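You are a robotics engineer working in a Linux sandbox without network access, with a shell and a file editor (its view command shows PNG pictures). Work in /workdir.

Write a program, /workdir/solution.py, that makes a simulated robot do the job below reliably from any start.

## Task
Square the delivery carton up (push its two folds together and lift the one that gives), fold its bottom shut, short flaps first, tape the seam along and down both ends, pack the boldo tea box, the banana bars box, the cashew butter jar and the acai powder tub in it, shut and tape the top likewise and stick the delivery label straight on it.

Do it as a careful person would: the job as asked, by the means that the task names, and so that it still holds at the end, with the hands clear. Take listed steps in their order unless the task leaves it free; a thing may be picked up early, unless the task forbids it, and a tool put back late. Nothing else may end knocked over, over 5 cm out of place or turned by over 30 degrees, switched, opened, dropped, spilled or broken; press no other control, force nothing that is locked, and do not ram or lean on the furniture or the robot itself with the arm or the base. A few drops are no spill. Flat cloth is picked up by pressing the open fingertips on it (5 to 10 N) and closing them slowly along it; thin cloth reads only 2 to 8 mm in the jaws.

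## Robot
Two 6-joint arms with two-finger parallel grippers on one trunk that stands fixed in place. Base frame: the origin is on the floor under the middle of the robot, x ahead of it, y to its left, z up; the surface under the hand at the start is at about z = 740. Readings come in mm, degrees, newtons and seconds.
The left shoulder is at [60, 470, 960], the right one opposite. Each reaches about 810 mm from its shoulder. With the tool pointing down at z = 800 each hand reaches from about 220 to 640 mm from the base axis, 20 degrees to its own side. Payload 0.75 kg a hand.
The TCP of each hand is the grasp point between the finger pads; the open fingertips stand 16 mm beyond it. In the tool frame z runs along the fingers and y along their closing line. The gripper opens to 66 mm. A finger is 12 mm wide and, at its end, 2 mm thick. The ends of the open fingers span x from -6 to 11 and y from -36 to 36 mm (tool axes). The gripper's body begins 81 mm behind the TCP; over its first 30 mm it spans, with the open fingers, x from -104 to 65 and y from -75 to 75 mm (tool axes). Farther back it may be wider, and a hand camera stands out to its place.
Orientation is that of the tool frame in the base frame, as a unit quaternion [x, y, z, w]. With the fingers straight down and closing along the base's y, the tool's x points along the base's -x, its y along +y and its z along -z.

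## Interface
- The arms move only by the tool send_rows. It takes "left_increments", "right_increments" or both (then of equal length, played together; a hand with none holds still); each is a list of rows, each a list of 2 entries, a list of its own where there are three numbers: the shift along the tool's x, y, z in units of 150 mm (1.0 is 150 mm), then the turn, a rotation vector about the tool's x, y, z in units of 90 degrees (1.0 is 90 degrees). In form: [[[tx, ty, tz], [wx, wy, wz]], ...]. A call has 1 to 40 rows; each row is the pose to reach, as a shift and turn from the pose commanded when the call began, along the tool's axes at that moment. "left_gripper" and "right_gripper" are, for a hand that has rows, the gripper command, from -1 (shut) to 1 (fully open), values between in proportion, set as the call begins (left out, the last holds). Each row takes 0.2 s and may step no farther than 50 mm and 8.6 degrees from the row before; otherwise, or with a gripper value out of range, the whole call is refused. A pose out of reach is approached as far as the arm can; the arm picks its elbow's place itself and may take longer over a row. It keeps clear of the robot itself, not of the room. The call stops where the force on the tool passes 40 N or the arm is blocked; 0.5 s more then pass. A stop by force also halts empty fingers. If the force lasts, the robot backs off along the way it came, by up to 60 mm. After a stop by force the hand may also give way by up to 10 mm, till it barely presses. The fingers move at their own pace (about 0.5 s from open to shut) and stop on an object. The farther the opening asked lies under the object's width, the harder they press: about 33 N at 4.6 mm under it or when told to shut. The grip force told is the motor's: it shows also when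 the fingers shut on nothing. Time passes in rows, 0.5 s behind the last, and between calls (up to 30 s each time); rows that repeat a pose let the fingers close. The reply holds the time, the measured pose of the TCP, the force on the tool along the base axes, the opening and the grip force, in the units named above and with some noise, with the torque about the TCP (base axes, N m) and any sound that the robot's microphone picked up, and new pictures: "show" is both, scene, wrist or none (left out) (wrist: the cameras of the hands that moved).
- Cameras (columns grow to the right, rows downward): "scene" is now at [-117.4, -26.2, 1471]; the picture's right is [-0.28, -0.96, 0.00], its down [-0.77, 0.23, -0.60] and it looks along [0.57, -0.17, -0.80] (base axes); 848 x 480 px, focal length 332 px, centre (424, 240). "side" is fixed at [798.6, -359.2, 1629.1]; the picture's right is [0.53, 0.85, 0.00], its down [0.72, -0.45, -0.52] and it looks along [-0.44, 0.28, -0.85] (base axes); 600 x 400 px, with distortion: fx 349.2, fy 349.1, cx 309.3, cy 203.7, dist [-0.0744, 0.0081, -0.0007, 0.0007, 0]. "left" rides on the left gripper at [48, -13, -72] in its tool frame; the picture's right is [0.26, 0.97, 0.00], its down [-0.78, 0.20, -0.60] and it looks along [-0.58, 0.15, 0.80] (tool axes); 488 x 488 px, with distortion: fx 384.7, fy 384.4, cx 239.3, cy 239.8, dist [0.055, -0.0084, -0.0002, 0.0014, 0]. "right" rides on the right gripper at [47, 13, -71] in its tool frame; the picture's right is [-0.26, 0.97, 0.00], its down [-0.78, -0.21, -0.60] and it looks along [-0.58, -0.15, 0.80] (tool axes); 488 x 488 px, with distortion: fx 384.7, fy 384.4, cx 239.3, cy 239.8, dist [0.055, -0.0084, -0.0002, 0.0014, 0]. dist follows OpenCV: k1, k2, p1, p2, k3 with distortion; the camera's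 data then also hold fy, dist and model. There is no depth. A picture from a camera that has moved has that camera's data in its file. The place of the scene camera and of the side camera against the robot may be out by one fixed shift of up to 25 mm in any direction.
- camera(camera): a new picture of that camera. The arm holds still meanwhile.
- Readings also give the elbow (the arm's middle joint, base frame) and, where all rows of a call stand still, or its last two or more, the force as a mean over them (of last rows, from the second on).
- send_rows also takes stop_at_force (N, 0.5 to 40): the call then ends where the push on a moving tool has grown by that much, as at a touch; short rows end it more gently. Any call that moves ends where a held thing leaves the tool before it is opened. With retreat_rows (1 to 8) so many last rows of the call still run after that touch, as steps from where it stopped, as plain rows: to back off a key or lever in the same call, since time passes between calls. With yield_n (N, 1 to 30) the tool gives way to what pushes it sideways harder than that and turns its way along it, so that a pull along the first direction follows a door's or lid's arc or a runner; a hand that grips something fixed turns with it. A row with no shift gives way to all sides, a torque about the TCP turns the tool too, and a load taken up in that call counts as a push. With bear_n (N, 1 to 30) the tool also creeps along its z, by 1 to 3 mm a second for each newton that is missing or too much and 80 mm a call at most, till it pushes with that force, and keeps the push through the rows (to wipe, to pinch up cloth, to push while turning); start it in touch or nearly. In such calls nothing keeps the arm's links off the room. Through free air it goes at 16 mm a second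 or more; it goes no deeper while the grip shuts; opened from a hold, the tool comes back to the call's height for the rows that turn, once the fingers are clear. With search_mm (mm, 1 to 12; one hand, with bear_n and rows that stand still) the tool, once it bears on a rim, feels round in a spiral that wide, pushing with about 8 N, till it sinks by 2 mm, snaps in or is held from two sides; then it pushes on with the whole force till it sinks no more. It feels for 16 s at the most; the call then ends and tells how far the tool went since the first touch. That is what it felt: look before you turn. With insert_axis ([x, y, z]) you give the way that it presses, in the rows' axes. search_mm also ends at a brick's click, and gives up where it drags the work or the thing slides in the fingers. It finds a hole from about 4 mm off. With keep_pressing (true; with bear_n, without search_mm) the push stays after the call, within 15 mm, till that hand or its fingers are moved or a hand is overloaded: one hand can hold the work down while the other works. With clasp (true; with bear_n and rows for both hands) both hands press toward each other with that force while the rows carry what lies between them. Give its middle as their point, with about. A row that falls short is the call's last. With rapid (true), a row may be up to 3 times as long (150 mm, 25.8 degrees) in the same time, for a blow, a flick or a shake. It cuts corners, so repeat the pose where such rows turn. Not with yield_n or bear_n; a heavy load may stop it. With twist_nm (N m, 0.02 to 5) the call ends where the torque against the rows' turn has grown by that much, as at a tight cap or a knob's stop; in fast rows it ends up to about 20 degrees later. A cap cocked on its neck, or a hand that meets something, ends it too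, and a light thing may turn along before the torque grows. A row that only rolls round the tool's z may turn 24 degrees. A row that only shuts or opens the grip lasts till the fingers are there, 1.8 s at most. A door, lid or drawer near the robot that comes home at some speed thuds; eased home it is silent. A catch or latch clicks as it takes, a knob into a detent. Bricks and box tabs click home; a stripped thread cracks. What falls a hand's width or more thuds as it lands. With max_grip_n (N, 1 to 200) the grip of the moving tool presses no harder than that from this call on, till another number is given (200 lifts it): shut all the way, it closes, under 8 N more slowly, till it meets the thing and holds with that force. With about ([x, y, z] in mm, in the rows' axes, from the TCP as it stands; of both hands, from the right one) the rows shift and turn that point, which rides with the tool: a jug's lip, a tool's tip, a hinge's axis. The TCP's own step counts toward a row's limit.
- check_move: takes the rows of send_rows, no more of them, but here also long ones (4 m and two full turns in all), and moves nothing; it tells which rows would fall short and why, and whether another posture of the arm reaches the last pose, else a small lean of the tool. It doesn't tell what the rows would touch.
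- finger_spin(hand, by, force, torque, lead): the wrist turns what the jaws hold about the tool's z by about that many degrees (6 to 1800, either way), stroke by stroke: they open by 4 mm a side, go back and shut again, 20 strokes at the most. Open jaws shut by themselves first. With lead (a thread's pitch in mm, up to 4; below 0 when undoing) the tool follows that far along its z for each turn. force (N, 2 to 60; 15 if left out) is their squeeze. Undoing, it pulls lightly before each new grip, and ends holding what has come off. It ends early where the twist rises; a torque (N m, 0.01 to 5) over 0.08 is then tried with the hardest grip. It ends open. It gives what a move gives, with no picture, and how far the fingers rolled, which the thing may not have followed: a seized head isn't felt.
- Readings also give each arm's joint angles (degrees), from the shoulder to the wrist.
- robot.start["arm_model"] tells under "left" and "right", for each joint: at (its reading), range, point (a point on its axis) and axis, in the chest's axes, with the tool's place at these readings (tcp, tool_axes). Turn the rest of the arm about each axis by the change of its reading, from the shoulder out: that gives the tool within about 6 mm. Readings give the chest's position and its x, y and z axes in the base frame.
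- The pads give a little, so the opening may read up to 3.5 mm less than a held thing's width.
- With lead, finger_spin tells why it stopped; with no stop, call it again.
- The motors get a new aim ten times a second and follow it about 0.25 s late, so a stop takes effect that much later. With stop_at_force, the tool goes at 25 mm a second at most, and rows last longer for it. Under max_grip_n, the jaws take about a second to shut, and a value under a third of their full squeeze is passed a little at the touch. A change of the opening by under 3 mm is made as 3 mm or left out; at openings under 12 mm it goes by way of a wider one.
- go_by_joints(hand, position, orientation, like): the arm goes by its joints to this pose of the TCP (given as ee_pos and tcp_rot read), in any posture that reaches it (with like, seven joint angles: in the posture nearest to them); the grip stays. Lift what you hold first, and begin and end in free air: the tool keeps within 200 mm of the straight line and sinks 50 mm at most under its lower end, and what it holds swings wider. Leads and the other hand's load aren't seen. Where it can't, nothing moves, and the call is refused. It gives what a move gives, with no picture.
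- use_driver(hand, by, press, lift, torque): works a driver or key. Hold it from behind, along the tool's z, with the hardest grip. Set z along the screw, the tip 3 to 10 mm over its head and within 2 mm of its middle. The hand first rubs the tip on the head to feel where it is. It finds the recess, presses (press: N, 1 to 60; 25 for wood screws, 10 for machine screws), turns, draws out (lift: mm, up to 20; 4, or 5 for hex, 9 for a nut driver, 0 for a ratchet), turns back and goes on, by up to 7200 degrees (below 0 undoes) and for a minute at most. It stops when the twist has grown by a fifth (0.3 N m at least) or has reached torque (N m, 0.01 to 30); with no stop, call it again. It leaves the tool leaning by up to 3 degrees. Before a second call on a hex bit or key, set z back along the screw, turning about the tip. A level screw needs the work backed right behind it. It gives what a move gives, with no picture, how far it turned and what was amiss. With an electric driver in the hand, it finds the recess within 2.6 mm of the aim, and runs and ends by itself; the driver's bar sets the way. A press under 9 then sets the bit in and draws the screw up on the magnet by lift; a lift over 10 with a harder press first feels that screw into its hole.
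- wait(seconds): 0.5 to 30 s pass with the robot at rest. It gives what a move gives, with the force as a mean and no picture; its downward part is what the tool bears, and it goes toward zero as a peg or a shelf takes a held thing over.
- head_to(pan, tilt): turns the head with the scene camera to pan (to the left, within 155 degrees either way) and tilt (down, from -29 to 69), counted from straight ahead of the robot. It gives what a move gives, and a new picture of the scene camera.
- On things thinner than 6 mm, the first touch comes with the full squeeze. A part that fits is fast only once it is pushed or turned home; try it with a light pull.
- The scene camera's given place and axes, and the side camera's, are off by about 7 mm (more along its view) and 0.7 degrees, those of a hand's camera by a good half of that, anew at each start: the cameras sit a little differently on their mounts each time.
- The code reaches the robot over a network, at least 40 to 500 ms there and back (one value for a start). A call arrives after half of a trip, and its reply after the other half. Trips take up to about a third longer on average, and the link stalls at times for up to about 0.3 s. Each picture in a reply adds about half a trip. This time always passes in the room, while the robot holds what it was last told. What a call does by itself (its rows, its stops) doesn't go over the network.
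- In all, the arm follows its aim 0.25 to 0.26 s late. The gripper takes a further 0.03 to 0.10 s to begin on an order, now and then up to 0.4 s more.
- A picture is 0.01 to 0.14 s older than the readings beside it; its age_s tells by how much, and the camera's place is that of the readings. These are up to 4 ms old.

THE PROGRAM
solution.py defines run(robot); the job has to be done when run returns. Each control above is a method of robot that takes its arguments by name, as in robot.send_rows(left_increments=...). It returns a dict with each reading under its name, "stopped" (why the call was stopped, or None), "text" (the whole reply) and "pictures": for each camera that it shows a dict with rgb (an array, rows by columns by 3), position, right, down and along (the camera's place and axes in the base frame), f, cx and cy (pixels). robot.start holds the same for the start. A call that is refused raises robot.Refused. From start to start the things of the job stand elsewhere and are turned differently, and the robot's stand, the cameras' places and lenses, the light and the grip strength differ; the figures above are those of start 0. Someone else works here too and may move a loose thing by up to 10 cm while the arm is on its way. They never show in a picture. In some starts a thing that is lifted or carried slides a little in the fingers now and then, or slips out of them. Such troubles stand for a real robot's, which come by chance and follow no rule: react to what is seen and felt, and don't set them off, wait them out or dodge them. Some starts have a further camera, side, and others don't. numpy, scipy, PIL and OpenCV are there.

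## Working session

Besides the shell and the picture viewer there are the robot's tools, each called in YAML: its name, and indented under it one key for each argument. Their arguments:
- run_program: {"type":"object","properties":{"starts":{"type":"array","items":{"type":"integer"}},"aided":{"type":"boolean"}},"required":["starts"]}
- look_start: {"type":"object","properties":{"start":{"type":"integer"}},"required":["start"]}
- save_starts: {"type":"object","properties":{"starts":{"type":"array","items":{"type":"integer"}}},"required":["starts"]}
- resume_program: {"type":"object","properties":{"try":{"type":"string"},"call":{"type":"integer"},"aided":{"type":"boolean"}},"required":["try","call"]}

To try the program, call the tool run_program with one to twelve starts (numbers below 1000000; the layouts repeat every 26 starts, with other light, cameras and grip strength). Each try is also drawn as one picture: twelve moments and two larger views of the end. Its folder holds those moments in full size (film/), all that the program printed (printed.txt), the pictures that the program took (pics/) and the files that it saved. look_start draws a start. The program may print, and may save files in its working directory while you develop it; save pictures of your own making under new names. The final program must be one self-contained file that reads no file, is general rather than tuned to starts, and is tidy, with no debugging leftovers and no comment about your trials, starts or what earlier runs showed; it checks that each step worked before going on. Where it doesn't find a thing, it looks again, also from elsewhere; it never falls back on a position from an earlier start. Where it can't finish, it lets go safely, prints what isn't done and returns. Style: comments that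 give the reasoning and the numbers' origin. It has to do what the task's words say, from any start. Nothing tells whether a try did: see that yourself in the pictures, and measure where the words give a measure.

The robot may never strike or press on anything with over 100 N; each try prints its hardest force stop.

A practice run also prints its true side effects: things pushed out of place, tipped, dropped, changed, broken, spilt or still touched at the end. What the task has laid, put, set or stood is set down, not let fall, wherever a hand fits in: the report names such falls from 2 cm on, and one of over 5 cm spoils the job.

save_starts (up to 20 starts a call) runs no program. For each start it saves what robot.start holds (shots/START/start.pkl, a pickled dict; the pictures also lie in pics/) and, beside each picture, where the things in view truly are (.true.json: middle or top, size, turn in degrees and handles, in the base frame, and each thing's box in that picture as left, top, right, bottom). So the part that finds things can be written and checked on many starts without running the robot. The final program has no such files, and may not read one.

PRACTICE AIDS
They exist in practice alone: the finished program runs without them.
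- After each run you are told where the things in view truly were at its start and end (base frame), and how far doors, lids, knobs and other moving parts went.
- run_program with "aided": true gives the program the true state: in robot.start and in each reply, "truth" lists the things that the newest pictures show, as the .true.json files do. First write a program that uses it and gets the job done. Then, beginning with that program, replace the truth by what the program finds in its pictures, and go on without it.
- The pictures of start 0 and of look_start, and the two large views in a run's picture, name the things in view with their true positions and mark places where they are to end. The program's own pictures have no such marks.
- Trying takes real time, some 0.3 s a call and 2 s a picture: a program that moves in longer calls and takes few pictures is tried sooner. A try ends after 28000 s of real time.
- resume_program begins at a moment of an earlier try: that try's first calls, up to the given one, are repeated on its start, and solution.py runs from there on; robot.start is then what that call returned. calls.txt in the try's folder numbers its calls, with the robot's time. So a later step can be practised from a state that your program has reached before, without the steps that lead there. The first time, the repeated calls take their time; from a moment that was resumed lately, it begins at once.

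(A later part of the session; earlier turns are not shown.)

```bash
cd /workdir && cat src/10_geom.py src/20_rig.py
```

```text
import itertools
import re

import cv2
import numpy as np
from scipy.optimize import least_squares
from scipy.sparse.csgraph import dijkstra
from scipy.spatial.distance import cdist
from scipy.spatial.transform import Rotation

# Millimetres and degrees throughout; a pose is (position, matrix of axes).
X, Y, Z = np.eye(3)
TABLE = 740.0
HANDS = ("left", "right")


class Trouble(Exception):
    """A step cannot be done, or its check shows that it did not work."""


def vec(*v):
    return np.array(v, float)


def norm(v):
    return float(np.linalg.norm(v))


def unit(v):
    return np.asarray(v, float) / norm(v)


def sin(a):
    return np.sin(np.radians(a))


def cos(a):
    return np.cos(np.radians(a))


def atan2(y, x):
    return np.degrees(np.arctan2(y, x))


def acos(c):
    return np.degrees(np.arccos(np.clip(c, -1, 1)))


def wrap(a, period=360):
    return (a + period / 2) % period - period / 2


def rot_x(a):
    c, s = cos(a), sin(a)
    return np.array([[1, 0, 0], [0, c, -s], [0, s, c]])


def rot_y(a):
    c, s = cos(a), sin(a)
    return np.array([[c, 0, s], [0, 1, 0], [-s, 0, c]])


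def rot_z(a):
    c, s = cos(a), sin(a)
    return np.array([[c, -s, 0], [s, c, 0], [0, 0, 1]])


def turn(v):
    """The matrix of a rotation vector."""
    return cv2.Rodrigues(np.radians(np.asarray(v, float)))[0]


def turn_of(R):
    """The rotation vector of a matrix."""
    return Rotation.from_matrix(R).as_rotvec(degrees=True)


def tool(z, y):
    """Tool axes with the fingers along z, closing as nearly along y as may be."""
    z = unit(z)
    y = unit(y - z * np.dot(y, z))
    return np.column_stack([np.cross(y, z), y, z])


def leaning(toward, lean, roll=0):
    """Tool axes with the fingers leant from straight down toward a level direction.

    Without roll they close in the plane of the lean.
    """
    return tool(toward * sin(lean) - Z * cos(lean), toward * cos(lean) + Z * sin(lean)) @ rot_z(roll)


def tip_at(p, R):
    """The pose that has the middle between the fingertips at p."""
    return p - R[:, 2] * TIP, R


def shifted(pose, by):
    return pose[0] + by, pose[1]


def between(a, b, t):
    return a[0] + (b[0] - a[0]) * t, a[1] @ turn(turn_of(a[1].T @ b[1]) * t)


# ---------------------------------------------------------------- kinematics
# Link lengths and ranges as robot.start["arm_model"] gives them, without the
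# fixed third joint. The left arm counts three of its joints the other way.
SHOULDER = {"left": vec(60, 470, 960), "right": vec(60, -470, 960)}
SENSE = {"left": vec(-1, 1, 1, -1, 1, -1), "right": np.ones(6)}
ELBOW, FOREARM, HAND = vec(60, 0, 300), 300.0, 199.7
LOWEST = vec(-175, -104, 2, -175, -105, -175) + 3
HIGHEST = vec(175, 70, 178, 175, 126, 175) - 3
BENT = 8.0       # rows fall short where the wrist is straighter than this
STRETCH = 585.0  # shoulder to wrist at most; nearer the straight arm's 606, friction reads as 40 N
TIP = 16.0       # the fingertips' stand beyond the TCP


def chain(hand, q):
    """The TCP's pose, and each joint's axis with a point on it."""
    q = q * SENSE[hand]
    waist = rot_z(q[0])
    upper = waist @ rot_y(q[1])
    fore = upper @ rot_y(q[2] - 90)
    rolled = fore @ rot_x(q[3])
    bent = rolled @ rot_y(q[4])
    shoulder = SHOULDER[hand]
    elbow = shoulder + upper @ ELBOW
    wrist = elbow + fore[:, 0] * FOREARM
    axes = np.array([Z, waist[:, 1], waist[:, 1], fore[:, 0], rolled[:, 1], bent[:, 0]])
    pose = wrist + bent[:, 0] * HAND, bent @ rot_x(q[5]) @ rot_y(90)
    return pose, axes * SENSE[hand][:, None], np.array([shoulder, shoulder, elbow, wrist, wrist, wrist])


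def forward(hand, q):
    return chain(hand, q)[0]


def posture(hand, pose, bend=1):
    """The joint angles for a pose with the wrist bent to the side of that sign; None if out of reach."""
    p, R = pose
    d = p - R[:, 2] * HAND - SHOULDER[hand]
    far, upper = norm(d), norm(ELBOW)
    if not 100 < far < STRETCH:
        return None
    crank = atan2(ELBOW[0], ELBOW[2])
    waist = atan2(d[1], d[0])
    lift = atan2(np.hypot(d[0], d[1]), d[2]) - crank \
        - acos((upper ** 2 + far ** 2 - FOREARM ** 2) / (2 * upper * far))
    elbow = 180 + crank - acos((upper ** 2 + FOREARM ** 2 - far ** 2) / (2 * upper * FOREARM))
    M = (rot_z(waist) @ rot_y(lift + elbow - 90)).T @ R @ rot_y(-90)
    s = np.sign(bend)
    q = SENSE[hand] * (waist, lift, elbow, atan2(s * M[1, 0], -s * M[2, 0]), s * acos(M[0, 0]),
                       atan2(s * M[0, 1], s * M[0, 2]))
    return q if np.all(q >= LOWEST) and np.all(q <= HIGHEST) and abs(q[4]) >= BENT else None


def weight_torques(hand, q, load):
    """Gravity's torque on each joint (N m), with rough link masses and a load (kg) at the TCP."""
    (p, R), axes, points = chain(hand, q)
    torques = np.zeros(6)
    for mass, at, joints in ((0.85, points[2], 2), (0.6, points[3], 3),
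                             (0.7, p - 100 * R[:, 2], 6), (load, p, 6)):
        arms = np.cross(at - points[:joints], -Z)
        torques[:joints] += mass * 9.81e-3 * (arms * axes[:joints]).sum(1)
    return torques


# -------------------------------------------------------------------- motion
# How the soft joints miss their aim, fitted to aimed and read joint angles:
# degrees per N m of weight, and the lag by friction, which grows with the
# weight at the shoulder.
SAG = vec(0, 0.16, 0.08, 0.65, 0.27, 0)
LAG = vec(0.14, 0.14, 0.42, 0.25, 0.28, 0.2)
LAG_PER_NM = vec(0, 0.095, 0, 0, 0, 0)
GIVE = vec(0.45, 0.13, 0.13, 0.4, 0.6, 0)  # degrees per N m, from pressing on a table
ROW_MM, ROW_DEG, ROW_JOINT = 45.0, 7.6, 14.0  # a row's limits, less room for that correction
WIDE = 66.0


def split_rows(start, rows):
    """Rows, each a pose for every hand, with more put in where a step is too long."""
    split = [start]
    for row in rows:
        legs = list(zip(split[-1], row))
        parts = 1 + int(max(max(norm(b[0] - a[0]) / 49.5, norm(turn_of(a[1].T @ b[1])) / 8.4) for a, b in legs))
        split += [[between(a, b, (k + 1) / parts) for a, b in legs] for k in range(parts)]
    return split[1:]


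class Arm:
    """One arm's aim, and the command that brings the soft joints there."""

    def __init__(self, hand):
        self.hand = hand
        self.zero = np.zeros(6)  # true joint angles less their readings
        self.way = np.zeros(6)   # which way each joint last moved
        self.trim = np.zeros(6)  # what settling has added to the aim
        self.load = 0.0          # kg in the hand
        self.push = np.zeros(3)  # N that the tool is to press with
        self.q = None            # the joint angles aimed at
        self.sent = None         # the pose that the robot holds as commanded

    @property
    def aim(self):
        return forward(self.hand, self.q)

    def command(self, q):
        self.way = np.clip(self.way + (q - self.q) / 0.2, -1, 1)
        self.trim = self.trim * np.exp(-np.abs(q - self.q).max() / 60)  # it holds for one posture only
        self.q = q
        torques = weight_torques(self.hand, q, self.load)
        lag = (LAG + LAG_PER_NM * np.abs(torques)) * self.way
        (p, _), axes, points = chain(self.hand, q)
        press = GIVE * (np.cross(p - points, self.push) * axes).sum(1) / 1000
        return q + self.trim - self.zero - SAG * torques + lag + press


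class Rig:
    """The robot, moved by true poses in the base frame."""

    def __init__(self, robot):
        self.robot = robot
        self.now = robot.start
        self.arms = {hand: Arm(hand) for hand in HANDS}
        self.heard = []

    def call(self, name, **arguments):
        reply = getattr(self.robot, name)(**arguments)
        if "time_s" in reply:
            self.now = reply
        return reply

    def read_joints(self, hand):
        return np.delete(vec(*self.now[hand + "_joint angles"]), 2)

    def read_pose(self, hand):
        return vec(*self.now[hand + "_ee_pos"]), Rotation.from_quat(self.now[hand + "_tcp_rot"]).as_matrix()

    def joints(self, hand):
        return self.read_joints(hand) + self.arms[hand].zero

    def pose(self, hand):
        """Where the TCP truly is. The read pose is finer than the rounded joint angles."""
        (p, R), (p0, R0) = forward(hand, self.joints(hand)), forward(hand, self.read_joints(hand))
        read = self.read_pose(hand)
        return read[0] + p - p0, R @ R0.T @ read[1]

    def miss(self, hand):
        return self.pose(hand)[0] - self.arms[hand].aim[0]

    def opening(self, hand):
        return self.now[hand + "_opening"]

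    def swing(self, hand, q):
        """Go to a posture by the robot's own joint move, which also crosses a straight wrist."""
        arm = self.arms[hand]
        if arm.q is None:
            arm.q = self.joints(hand)
        before = arm.q, arm.way, arm.trim
        arm.trim, arm.push = np.zeros(6), np.zeros(3)
        command = arm.command(q)
        p, R = forward(hand, command)
        try:
            reply = self.call("go_by_joints", hand=hand, position=p.tolist(),
                              orientation=Rotation.from_matrix(R).as_quat().tolist(),
                              like=np.insert(command, 2, 0).tolist())
        except self.robot.Refused as why:
            arm.q, arm.way, arm.trim = before
            raise Trouble(f"the {hand} arm refuses a joint move: {why}")
        arm.sent = p, R
        if reply["stopped"]:
            self.lose_track([hand], reply["stopped"])

    def lose_track(self, hands, why):
        for hand in hands:
            arm = self.arms[hand]
            arm.q, arm.sent, arm.trim = self.joints(hand), self.read_pose(hand), np.zeros(6)
        raise Trouble(f"a move was stopped: {why}")

    def play(self, tracks, grip=None, push=None, **options):
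        """Send tracks of joint angles, a row each. By hand: grip, openings in mm; push, forces in N."""
        for hand in tracks:
            self.arms[hand].push = (push or {}).get(hand, np.zeros(3))
        rows = [[forward(hand, self.arms[hand].command(q)) for hand, q in zip(tracks, step)]
                for step in zip(*tracks.values())]
        for _ in range(len(rows) // 20 + 8):
            rows = split_rows([self.arms[hand].sent for hand in tracks], rows)
            arguments = {key: value for key, value in options.items() if key != "show" or len(rows) <= 40}
            for hand, poses in zip(tracks, zip(*rows[:40])):
                p0, R0 = self.arms[hand].sent
                arguments[hand + "_increments"] = [
                    [(R0.T @ (p - p0) / 150).tolist(), (turn_of(R0.T @ R) / 90).tolist()] for p, R in poses]
                if grip and hand in grip:
                    arguments[hand + "_gripper"] = float(2 * grip[hand] / WIDE - 1)
            try:
                reply, done = self.call("send_rows", **arguments), 40
            except self.robot.Refused as why:
                for hand in tracks:
                    self.arms[hand].q = self.joints(hand)
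                raise Trouble(f"a move was refused: {why}")
            for hand, pose in zip(tracks, rows[:40][-1]):
                self.arms[hand].sent = self.read_pose(hand) if reply["stopped"] else pose
            # A board that touches both open fingers counts as held, and the call ends when it leaves one.
            loss = re.search(r"row (\d+) \((\w+) hand\): the held thing left", reply["stopped"] or "")
            if loss and not self.arms[loss[2]].load:
                done = max(0, int(loss[1]) - 2)
            elif reply["stopped"] or "out of reach" in reply["text"]:
                self.lose_track(tracks, reply["stopped"] or "a row fell short")
            rows = rows[done:]
            if not rows:
                return reply
        self.lose_track(tracks, "something keeps catching in the fingers")

    def tracks(self, ways, pace=ROW_MM, start=None):
        """Joint angles along straight lines through each hand's poses, the hands in step."""
        q = {hand: (start or {}).get(hand, self.arms[hand].q) for hand in ways}
        tracks = {hand: [] for hand in ways}
        for leg in range(len(next(iter(ways.values())))):
            ends = {hand: (forward(hand, q[hand]), ways[hand][leg]) for hand in ways}
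            mm = pace[leg] if np.ndim(pace) else pace
            rows = max(max(norm(b[0] - a[0]) / mm, norm(turn_of(a[1].T @ b[1])) / ROW_DEG)
                       for a, b in ends.values())
            step = 1 / max(1, np.ceil(rows - 1e-6))
            done = 0.0
            while done < 1 - 1e-6:
                # Near a straight wrist the forearm spins fast, so the row is cut down.
                for share in (1, 0.5, 0.25, 0.12):
                    t = min(1.0, done + step * share)
                    new = {hand: posture(hand, between(*ends[hand], t), q[hand][4]) for hand in ways}
                    if all(new[hand] is not None and np.abs(new[hand] - q[hand]).max() < ROW_JOINT
                           for hand in ways):
                        break
                else:
                    raise Trouble("out of reach: " + ", ".join(
                        f"{hand} {ends[hand][1][0].round()} from {q[hand].round()}" for hand in ways))
                q, done = new, t
                for hand in ways:
                    tracks[hand].append(q[hand])
        return tracks

    def move(self, pace=ROW_MM, rest=0, grip=None, **rest_of):
        """Move left= and right= through a pose or a list of poses; pace is mm a row, or one a leg."""
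        ways = {hand: rest_of.pop(hand) for hand in HANDS if hand in rest_of}
        ways = {hand: way if isinstance(way, list) else [way] for hand, way in ways.items()}
        tracks = self.tracks(ways, pace)
        return self.play({hand: track + track[-1:] * rest for hand, track in tracks.items()}, grip, **rest_of)

    def go(self, hand, way, opening=None, push=None, **options):
        return self.move(grip=None if opening is None else {hand: opening},
                         push=None if push is None else {hand: push}, **{hand: way}, **options)

    def grip(self, rows=3, force=200, **openings):
        """Set openings. The rows give a late gripper time: 0.5 s to begin and 0.5 s to shut."""
        return self.play({hand: [self.arms[hand].q] * rows for hand in openings}, openings, max_grip_n=force)

    def settle(self, *hands, within=1.5):
        """Correct what the joints still miss their aim by. Only for a hand in free air."""
        for _ in range(2):
            off = [hand for hand in hands if norm(self.miss(hand)) > within]
            if not off:
                return
            for hand in off:
                arm = self.arms[hand]
                error = np.clip(arm.q - self.joints(hand), -1.5, 1.5)
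                error[np.abs(error) < 0.12] = 0
                arm.trim = arm.trim + error
                arm.way = np.where(error != 0, np.sign(error), arm.way)
            self.play({hand: [self.arms[hand].q] for hand in off})
```

```bash
cd /workdir && cat src/25_room.py src/40_carton.py src/50_gun.py dev/dbg.py mk.sh dry.py pr.sh sh.py
```

```text
# ------------------------------------------------------------- keeping clear
def hand_spheres():
    """Spheres that fill the hand as the scene camera shows it: x, y, z, radius, and the finger's side."""
    spheres = []
    for side, z in itertools.product((-1, 1), np.arange(14, -78, -9)):
        wide, thick = min(5 + 0.31 * (TIP - z), 27), min(2 + 0.41 * (TIP - z), 27)
        r = min(thick / 2, 7)
        spheres += [(x * (wide - r), side * (thick - r), z, r, side) for x in (-1, 0, 1)]
    spheres += [(x, y, -88, 13, 0) for x in (-15, 15) for y in np.linspace(-66, 66, 9)]  # the rail
    spheres += [(-15, 0, -122, 34, 0), (-55, 0, -125, 18, 0), (-90, 0, -118, 28, 0)]     # motor and bracket
    spheres += [(52, y, -84, 15, 0) for y in (-12, 12)] + [(0, 0, -160, 35, 0)]          # camera and wrist
    return np.array(spheres)


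HAND_SPHERES = hand_spheres()
ROOMY = 20.0  # a gap that covers the errors of sight and of the soft joints in fast moves


def box_gaps(points, boxes):
    """Each point's distance from the nearest box (middle, axes, half sizes); below 0 inside."""
    middle, axes, half = (np.array(part) for part in zip(*boxes))
    out = np.abs((points - middle[:, None]) @ axes) - half[:, None]
    return (np.linalg.norm(np.maximum(out, 0), axis=2) + np.minimum(out.max(2), 0)).min(0)


def rows_between(hand, a, b):
    """Joint angles, a row each, along the straight line in joint space from a to b."""
    poses = [forward(hand, a + (b - a) * t) for t in np.linspace(0, 1, 7)]
    rows = max(np.abs(b - a).max() / ROW_JOINT, *(
        6 * max(norm(v[0] - u[0]) / ROW_MM, norm(turn_of(u[1].T @ v[1])) / ROW_DEG) for u, v in zip(poses, poses[1:])))
    return list(np.linspace(a, b, int(rows) + 2)[1:])


class Way(list):
    """Poses to pass, and the posture in which to begin."""

    def __init__(self, poses, start):
        super().__init__(poses)
        self.start = start


class Room(Rig):
    """The robot among the things that it knows of, each a list of boxes."""

    def __init__(self, robot):
        super().__init__(robot)
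        self.boxes = {"table": [(vec(700, 0, TABLE - 50), np.eye(3), vec(900, 1500, 50))],
                      "platform": [(vec(-112, 0, 742), np.eye(3), vec(300, 700, 100))]}  # as check_move bounds it
        self.held = {hand: np.zeros((0, 5)) for hand in HANDS}  # spheres of what a hand carries
        self.dice = np.random.default_rng(0)

    def spheres(self, hand, q, opening):
        (p, R), _, points = chain(hand, q)
        own = np.vstack([HAND_SPHERES, self.held[hand]])
        links = np.vstack([np.linspace(points[3], points[2], 9), np.linspace(points[2], points[1], 6)[1:-1]])
        return (np.vstack([p + (own[:, :3] + own[:, 4:] * Y * opening / 2) @ R.T, links]),
                np.r_[own[:, 3], np.full(len(links), 38.0)])

    def gauge(self, hand, opening=None, skip=()):
        """A function that tells a posture's gap to the things and the other arm, but for those to skip."""
        opening = self.opening(hand) if opening is None else opening
        boxes = [box for name, group in self.boxes.items() if name not in skip for box in group]
        others = [self.spheres(h, self.arms[h].q, self.opening(h)) for h in HANDS if h != hand and h not in skip]

        def gap(q):
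            points, radii = self.spheres(hand, q, opening)
            gaps = box_gaps(points, boxes)
            for at, size in others:
                gaps = np.minimum(gaps, (cdist(points, at) - size).min(1))
            return (gaps - radii).min()
        return gap

    def judge(self, hand, way, gap):
        """The least gap along a way, and how awkward its postures are."""
        try:
            track = np.array(self.tracks({hand: way}, 25, {hand: way.start})[hand])
        except Trouble:
            return -np.inf, 0
        straight = max(0, 30 - np.abs(track[:, 4]).min()) + max(0, 55 - track[:, 2].min())
        twisted = max(0, np.abs(track[:, [3, 5]]).max() - 155)
        far = np.abs(way.start - self.arms[hand].q).max()
        return min(map(gap, track)), 0.3 * (straight + twisted) + 0.02 * far

    def choose(self, hand, ways, opening=None, skip=(), least=3.0):
        """Of several lists of poses that would do, the one with most room; the earlier, the better liked."""
        best, best_score, gauge = None, -np.inf, self.gauge(hand, opening, skip)
        for (rank, poses), bend in itertools.product(enumerate(ways), (1, -1)):
            if best_score > ROOMY - 0.1 * rank:
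                break
            if all(posture(hand, pose, bend) is not None for pose in poses):
                way = Way(poses, posture(hand, poses[0], bend))
                gap, awkward = self.judge(hand, way, gauge)
                score = min(gap, ROOMY) - awkward - 0.1 * rank
                if gap >= least and score > best_score:
                    best, best_score = way, score
        if best is None:
            raise Trouble(f"the {hand} hand has no room or reach for its next move")
        return best

    def route(self, hand, goal, opening):
        """Rows to a posture: the shortest chain of free joint moves by way of poses above and behind both ends."""
        ends = [self.arms[hand].q, goal]
        gap = self.gauge(hand, max(opening, self.opening(hand)))
        tight = [(forward(hand, q)[0], gap(q)) for q in ends]

        def free(q):
            # An end may lie close to things; the gap has to grow from there.
            p = forward(hand, q)[0]
            return gap(q) >= min(ROOMY, *(g - 2 + 0.12 * norm(p - at) for at, g in tight))

        def passable(a, b):
            steps = 2 + int(np.abs(b - a) @ vec(11, 11, 8, 3, 4, 2) / 25)  # mm a degree, each joint
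            return all(map(free, self.dice.permutation(np.linspace(a, b, steps))))

        nodes = list(ends)
        for q, back, up in itertools.product(ends, (0, 50, 130), (0, 50, 130, 250)):
            p, R = forward(hand, q)
            nodes.append(posture(hand, (p - back * R[:, 2] + up * Z, R), q[4]) if back or up else None)
        for t in self.dice.random(80):
            q = ends[0] + (goal - ends[0]) * t + self.dice.normal(vec(0, -15, -10, 0, 0, 0), 20)
            nodes.append(np.clip(q, LOWEST + 10, HIGHEST - 10))
        if ends[0][4] * goal[4] < 0:
            nodes += [np.r_[q[:4], bend, q[5]] for q in nodes[-40:] for bend in (-BENT - 2, BENT + 2)]
        nodes = np.array(ends + [q for q in nodes[2:] if q is not None and abs(q[4]) >= BENT and free(q)])
        scaled = nodes * vec(2, 2, 1.7, 1, 1, 1)
        cost, passed = cdist(scaled, scaled) + 5, set()
        # The wrist goes over to its other side only by a short step of that joint alone.
        rest = np.delete(nodes, 4, 1)
        cost[(np.outer(nodes[:, 4], nodes[:, 4]) < 0) & (cdist(rest, rest) > 0)] = np.inf
        cost[(np.outer(nodes[:, 4], nodes[:, 4]) < -(BENT + 3) ** 2)] = np.inf
        for _ in range(300):
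            length, before = dijkstra(cost, indices=1, return_predecessors=True)
            if np.isinf(length[0]):
                break
            path = [0]
            while path[-1] != 1:
                path.append(before[path[-1]])
            for a, b in zip(path, path[1:]):
                if (a, b) not in passed and not passable(nodes[a], nodes[b]):
                    cost[a, b] = cost[b, a] = np.inf
                    break
                passed.add((a, b))
            else:
                rows = [q for a, b in zip(path, path[1:]) for q in rows_between(hand, nodes[a], nodes[b])]
                return [q for q in rows if abs(q[4]) >= BENT]
        raise Trouble(f"the {hand} arm finds no free way")

    def travel(self, grip=None, **options):
        """Take left= and right= through free air to where their ways begin, together where they keep apart."""
        ways = {hand: options.pop(hand) for hand in list(options) if hand in HANDS}
        tracks = {hand: self.route(hand, way.start, (grip or {}).get(hand, 0)) for hand, way in ways.items()}
        rows = max(map(len, tracks.values()))
        tracks = {hand: track + track[-1:] * (rows - len(track)) for hand, track in tracks.items()}
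        over = [hand for hand in ways if ways[hand].start[4] * self.arms[hand].q[4] < 0]

        def apart(*step):
            (a, r), (b, s) = (self.spheres(hand, q, WIDE) for hand, q in zip(tracks, step))
            return (cdist(a, b) - s - r[:, None]).min() > ROOMY

        if len(ways) == 2 and (over or not all(map(apart, *tracks.values()))):
            return [self.travel(grip, **{hand: way}, **options) for hand, way in ways.items()][-1]
        for hand in over:
            row = next(k for k, q in enumerate(tracks[hand]) if q[4] * self.arms[hand].q[4] < 0)
            self.play({hand: tracks[hand][:row] or [self.arms[hand].q]}, grip)
            tracks[hand] = tracks[hand][row:]
            self.swing(hand, tracks[hand][0])
        return self.play(tracks, grip, **options)


# ---------------------------------------------------------------- the carton
# Its measures, taken from pictures: the creases lie on the inner faces, and the
# short flaps hinge one board lower so that the long ones close over them.
LONG, SHORT, HIGH, BOARD, FLAP, SLOT = 220.0, 150.0, 101.0, 3.5, 76.0, 3.0


def carton_boxes(middle, axes, near=(0, 0), far=(0, 0)):
    """The squared carton's boards. Axes: along the seam, across it, out of the near end.

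    near and far: how far the short and the long flaps of each end are folded in.
    """
    boxes = []
    for quarter in range(4):
        wall = axes @ rot_z(90 * quarter)
        long = quarter % 2
        out, wide = ((SHORT, LONG) if long else (LONG, SHORT))
        at = middle + wall[:, 0] * (out + BOARD) / 2
        boxes.append((at, wall, vec(BOARD, wide, HIGH) / 2))
        for end, angles in ((wall, near), (wall @ rot_x(180), far)):
            flap = end @ rot_y(-angles[long])
            hinge = at + end[:, 2] * (HIGH / 2 - BOARD * (1 - long))
            boxes.append((hinge + flap[:, 2] * FLAP / 2, flap, vec(BOARD, wide - 2 * SLOT, FLAP) / 2))
    return boxes


# -------------------------------------------------------------- the tape gun
# Measured in pictures, in the gun's axes: from the handle toward the nose,
# toward the blade's side, and up the roll's axis. The origin is where the hand
# grips, on the handle next to the roll, so that the weight has little lever.
ROLL, ROLL_R = vec(80, 27, 0), 53.5
ROLLER, ROLLER_R = vec(185.5, -31.5, 0), 13.0
BLADE = vec(176, -1, 0)
HANDLE_END = vec(-109, 0, 0)
GUN_HALF = 29.0
GUN_TO_TOOL = np.diag([1.0, -1, -1])  # this way round the wrist's roll is in mid-range while taping


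def gun_boxes(p, axes):
    parts = [(ROLL, a, vec(ROLL_R, 0.42 * ROLL_R, GUN_HALF)) for a in (0, 45, 90, 135)]
    parts += [(vec(-44, 0, 0), 0, vec(65, 10, 14)), (vec(160, -9, 0), -35, vec(48, 19, GUN_HALF))]
    return [(p + axes @ at, axes @ rot_z(a), half) for at, a, half in parts]


def gun_spheres():
    """The held gun, in the tool frame."""
    outline = [ROLL + rot_z(a) @ X * (ROLL_R - 13) for a in range(0, 360, 30)]
    outline += [*np.linspace(ROLLER, ROLL, 6)[:4], *np.linspace(HANDLE_END + 10 * X, -25 * X, 5)]
    return np.array([(*GUN_TO_TOOL @ (p + Z * z), 13, 0) for p in outline for z in (-16, 16)])




# ================= development only
import os,pickle,signal,sys,threading,time,base64,zlib,traceback
np.set_printoptions(precision=1, suppress=True, linewidth=170)
def watchdog(seconds):
    def bite():
        threading.Event().wait(seconds); log('WATCHDOG'); os._exit(3)
    threading.Thread(target=bite,daemon=True).start(); signal.alarm(int(seconds)+30)
T0=time.time()
def log(*a):
    with open('log.txt','a') as f: print(*a,file=f)
TRUTH={}
def tsum(r,tag=''):
    T={t['name'].replace('delivery carton','C').strip():t for t in r.get('truth') or []}
    s='  TRUE '+str(tag)+' '
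    if 'C inside' in T: s+='in%s y%s '%(T['C inside']['top'],T['C inside']['yaw'])
    if 'C' in T: s+='C%s y%s tilt%s '%(T['C']['centre'],T['C']['yaw'],T['C']['tilt'])
    for w in('left','right'):
        if 'C %s wall'%w in T: s+='W=%d '%(T['C %s wall'%w]['now']); break
    for e in('bottom','top'):
        s+=e[0].upper()+':'+','.join(w[0]+(str(int(T['C %s %s flap'%(w,e)]['now'])) if 'C %s %s flap'%(w,e) in T else '?') for w in('left','right','front','back'))+' '
    log(s.replace('.0','')); return T
CALLS=[0]; RIG=[]; DRY=globals().get('DRY',False)
_call=Rig.call
def call(self,name,**a):
    r=_call(self,name,**a); CALLS[0]+=1
    odd=[l for l in r['text'].split('\n') if l and not l.startswith(('left_','right_','time_s','chest','head pan','taken','left joints allow','right joints allow'))]
    if odd or r['stopped']: log('  !',CALLS[0],name,odd,r['stopped'])
    for t in r.get('truth') or []: TRUTH[t['name']]=t
    if not DRY and 'time_s' in r:
        with open('joints.pkl','ab') as f: pickle.dump({h:dict(vars(self.arms[h]),read=self.read_pose(h),rq=self.read_joints(h),F=r[h+'_ft_force'],M=r[h+'_moment'],moved=h+'_increments' in a,call=CALLS[0]) for h in HANDS},f)
    return r
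Rig.call=call
def I(v): return str(np.round(v).astype(int).tolist()).replace(' ','')
def rep(rig,*hands,tag=''):
    for h in hands:
        p,R=rig.pose(h)
        log(' ',tag,h[0].upper(),'#%d t%.0f'%(CALLS[0],rig.now['time_s']),'miss',I(rig.miss(h)),'F',I(rig.now[h+'_ft_force']),'o',rig.opening(h))
def save(name,rig,**more):
    pickle.dump(dict(calls=CALLS[0],arms={h:a.__dict__ for h,a in rig.arms.items()},more=more,truth=TRUTH,boxes=rig.boxes),open('ck_%s.pkl'%name,'wb')); log('== checkpoint',name,'call',CALLS[0],'t',rig.now['time_s'],'real',round(time.time()-T0))
def begin(robot,limit=900):
    watchdog(limit); rig=Room(robot); more={}; RIG[:]=[rig]
    for t in robot.start.get('truth') or []: TRUTH[t['name']]=t
    if 'RESUME' in globals():
        d=pickle.loads(zlib.decompress(base64.b64decode(RESUME))); CALLS[0]=d['calls']; more=d['more']; TRUTH.update(d['truth']); rig.boxes=d.get('boxes',rig.boxes)
        for h in HANDS: rig.arms[h].__dict__.update(d['arms'][h])
        for h in HANDS:
            if not DRY and np.abs(rig.joints(h)-rig.arms[h].q).max()>6: log('RESYNC',h); rig.arms[h].q=None; rig.swing(h,rig.joints(h)+vec(0,-2,0,0,0,0))
    else:
        rig.arms['left'].zero=vec(0.45,0.07,0.29,-1.91,0.44,-0.3); rig.arms['right'].zero=vec(-0.29,0.12,0,1.63,0.19,-0.5)
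        for h in HANDS: rig.swing(h,rig.joints(h)+vec(0,-2,-2,0,4,0))
    return rig,more
def tips(rig,tag,C=np.zeros(3),e=X):
    o=[]; n=np.cross(Z,e)
    for h in HANDS:
        p,R=rig.pose(h); t=p+R[:,2]*TIP-C; o+=[h[0],vec(t@e,t@n,t[2]),vec(*rig.now[h+'_ft_force']).round()]
    log(tag,CALLS[0],*o)
CAM={'left':(vec(48,-13,-72),vec(-.58,.15,.80)),'right':(vec(47,13,-71),vec(-.58,-.15,.80))}
def view(rig,hand,eye,target):
    c,a=CAM[hand]; d=unit(target-eye); Rs=[turn(d*roll)@tool(d,Y+.01*X)@tool(a,Y).T for roll in range(0,360,10)]
    rig.travel(**{hand:rig.choose(hand,[[(eye-R@c,R)] for R in Rs])},show='wrist'); return shot(rig,hand)
def shot(rig,hand,r=None):
    c=dict((r or rig.now)['pictures'][hand]); (p,R),(p0,R0)=rig.pose(hand),rig.read_pose(hand); M=R@R0.T
    c['position']=p+M@(vec(*c['position'])-p0)
    for k in('right','down','along'): c[k]=M@vec(*c[k])
    return c
def gunpose(roller,T,h,off=vec(185.5,-31.5,0)):
    u=-(T*cos(h)+Z*sin(h)); a=np.cross(Z,T); w=np.cross(a,u)
    return roller-u*off[0]-w*off[1]-a*off[2],np.column_stack([u,w,a])@GUN_TO_TOOL
def gtrue(rig,tag=''):
    t=[t for t in rig.now.get('truth') or [] if 'gun' in t['name']]; p,R=rig.pose('right')
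    log('  GUN',tag,[(R.T@(vec(*t['centre'])-p),R.T@(vec(*t['handles'][0])-p)) for t in t],[t for t in rig.now.get('truth') or [] if 'tape' in t['name'] and 'gun' not in t['name']])
def true_room(rig):
    for n,t in TRUTH.items():
        if 'size' in t and 'centre' in t and 'carton' not in n and 'gun' not in n: rig.boxes[n]=[(vec(*t['centre']),rot_z(t['yaw']),vec(*t['size'])/2)]
_choose=Room.choose
def choose(self,hand,ways,opening=None,skip=(),least=3.0):
    ways=list(ways); g=self.gauge(hand,opening,skip)
    try: w=_choose(self,hand,ways,opening,skip,least)
    except Trouble:
        if QUIET[0]: raise
        W=[Way(w,posture(hand,w[0],b)) for w in ways for b in(1,-1) if all(posture(hand,p,b) is not None for p in w)]
        J=[self.judge(hand,w,g)[0] for w in W]; log('  gaps',hand,len(W),'of',len(ways),np.round(sorted(J)[-8:]))
        if J and max(J)>-1e9: why(self,hand,W[int(np.argmax(J))],opening,skip)
        else: log(['x' if posture(hand,p) is None else posture(hand,p).round() for p in ways[0]])
        raise
    if DRY: log('  chose',hand,[i for i,v in enumerate(ways) if v[0] is w[0] and v[-1] is w[-1]],'of',len(ways),'gap %.0f'%self.judge(hand,w,g)[0],w.start.round())
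    return w
Room.choose=choose; QUIET=[False]
def goto(rig,hand,*poses,**k): return rig.travel(**{hand:rig.choose(hand,[[p] for p in poses],least=-5)},**k)
def why(rig,hand,w,opening=None,skip=()):
    names=[n for n in list(rig.boxes)+list(HANDS) if n not in skip and n!=hand]; rig.boxes['_']=[(vec(0,0,-1e4),np.eye(3),vec(1,1,1))]
    for n in names:
        g=rig.gauge(hand,opening,[m for m in list(rig.boxes)+list(HANDS) if m not in(n,'_')]); v=vec(*[g(posture(hand,p,w.start[4])) for p in w])
        if v.min()<10: log('   ',n,v.round())
    del rig.boxes['_']
GUN0=(vec(471,-591,769)+rot_z(13)@vec(-45,-18,0),rot_z(13))

def true_front():
    """middle of the front wall's inner face, and axes (toward its right end, inward, toward the bottom)"""
    T=TRUTH; b,t=T['delivery carton front bottom flap'],T['delivery carton front top flap']
    e=-unit(b['axis']); C=vec(*b['pivot'])+np.cross(Z,e)*50.5; C[2]=740
    return C,unit(e*[1,1,0])
#!/bin/sh
# mk.sh "experiment.py ..." [checkpoint.pkl]
cd /workdir; cat src/*.py dev/dbg.py $1 dev/tail.py > solution.py
if [ -n "$2" ]; then python3 -c "
import base64,zlib,pickletools,re
b=open('$2','rb').read(); open('solution.py','a').write('\nRESUME=%r\n'%base64.b64encode(zlib.compress(b)))"; grep "checkpoint $(basename $2 .pkl | cut -c4-) " $(dirname $2)/log.txt; fi
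python3 -m py_compile solution.py
#!/usr/bin/env python3
"""dry.py [start]: runs solution.py on an ideal fake robot (no physics) to catch planning errors"""
import sys,os,pickle,json,glob,numpy as np
s=int(sys.argv[1]) if len(sys.argv)>1 else 0
G={'__name__':'sol','DRY':True}; exec(compile(open('/workdir/solution.py').read(),'solution.py','exec'),G)
os.makedirs('/tmp/dry',exist_ok=True); os.chdir('/tmp/dry'); open('log.txt','w').close()
class Fake:
    class Refused(Exception): pass
    def __init__(self):
        self.start=pickle.load(open(f'/workdir/shots/{s}/start.pkl','rb'))
        self.start['truth']=[t for f in glob.glob(f'/workdir/shots/{s}/pics/*.true.json') for t in json.load(open(f))['things']]; self.t=0
    def __getattr__(self,name):
        def f(**a):
            r=dict(self.start,truth=[],text='',stopped=None); rig=G['RIG'][0]
            self.t+=.8+.2*len(a.get('left_increments') or a.get('right_increments') or [])+a.get('seconds',0)
            for h in G['HANDS']:
                if h+'_gripper' in a: self.start[h+'_opening']=r[h+'_opening']=33*(a[h+'_gripper']+1)
                if rig.arms[h].q is None: continue
                q=rig.arms[h].q-rig.arms[h].zero; p,R=G['forward'](h,q)
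                r[h+'_ee_pos']=p; r[h+'_tcp_rot']=G['Rotation'].from_matrix(R).as_quat(); r[h+'_joint angles']=np.insert(q,2,0)
            r['time_s']=self.t; return r
        return f
for n in('rep','tips','tsum','gtrue'): G[n]=lambda *a,**k:None
G['run'](Fake()); print(open('log.txt').read())
#!/bin/sh
cat $(ls -d /workdir/runs/* | sort -V | tail -1)/log.txt
#!/usr/bin/env python3
"""sh.py pattern [cols] [scale] [crop x0,y0,x1,y1] : montage of the last run's pictures -> v/a.png"""
import sys,glob,os,cv2,numpy as np
sys.path.insert(0,'/workdir/dev'); from vis import grid
run=os.environ.get('RUN') or sorted(glob.glob('/workdir/runs/*'),key=lambda d:int(os.path.basename(d).split('_')[0]))[-1]
fs=[]
for p in sys.argv[1].split(','): fs+=sorted(glob.glob(f'{run}/pics/{p}.png'))
n=int(sys.argv[2]) if len(sys.argv)>2 else 4; k=float(sys.argv[3]) if len(sys.argv)>3 else 1
ims=[]
for f in fs:
    a=cv2.imread(f)
    if len(sys.argv)>4 and ('scene' in f or 'side' in f): x0,y0,x1,y1=map(int,sys.argv[4].split(',')); a=a[y0:y1,x0:x1]
    if 'left' in f or 'right' in f: a=a[::-1,::-1]
    a=cv2.resize(a,None,fx=k,fy=k,interpolation=cv2.INTER_CUBIC if k>1 else cv2.INTER_AREA)
    cv2.putText(a,os.path.basename(f)[:-4],(4,14),0,.5,(255,0,255),1); ims.append(a)
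cv2.imwrite('/workdir/v/a.png',grid(ims,min(n,len(ims)))); print(run,len(ims))
```

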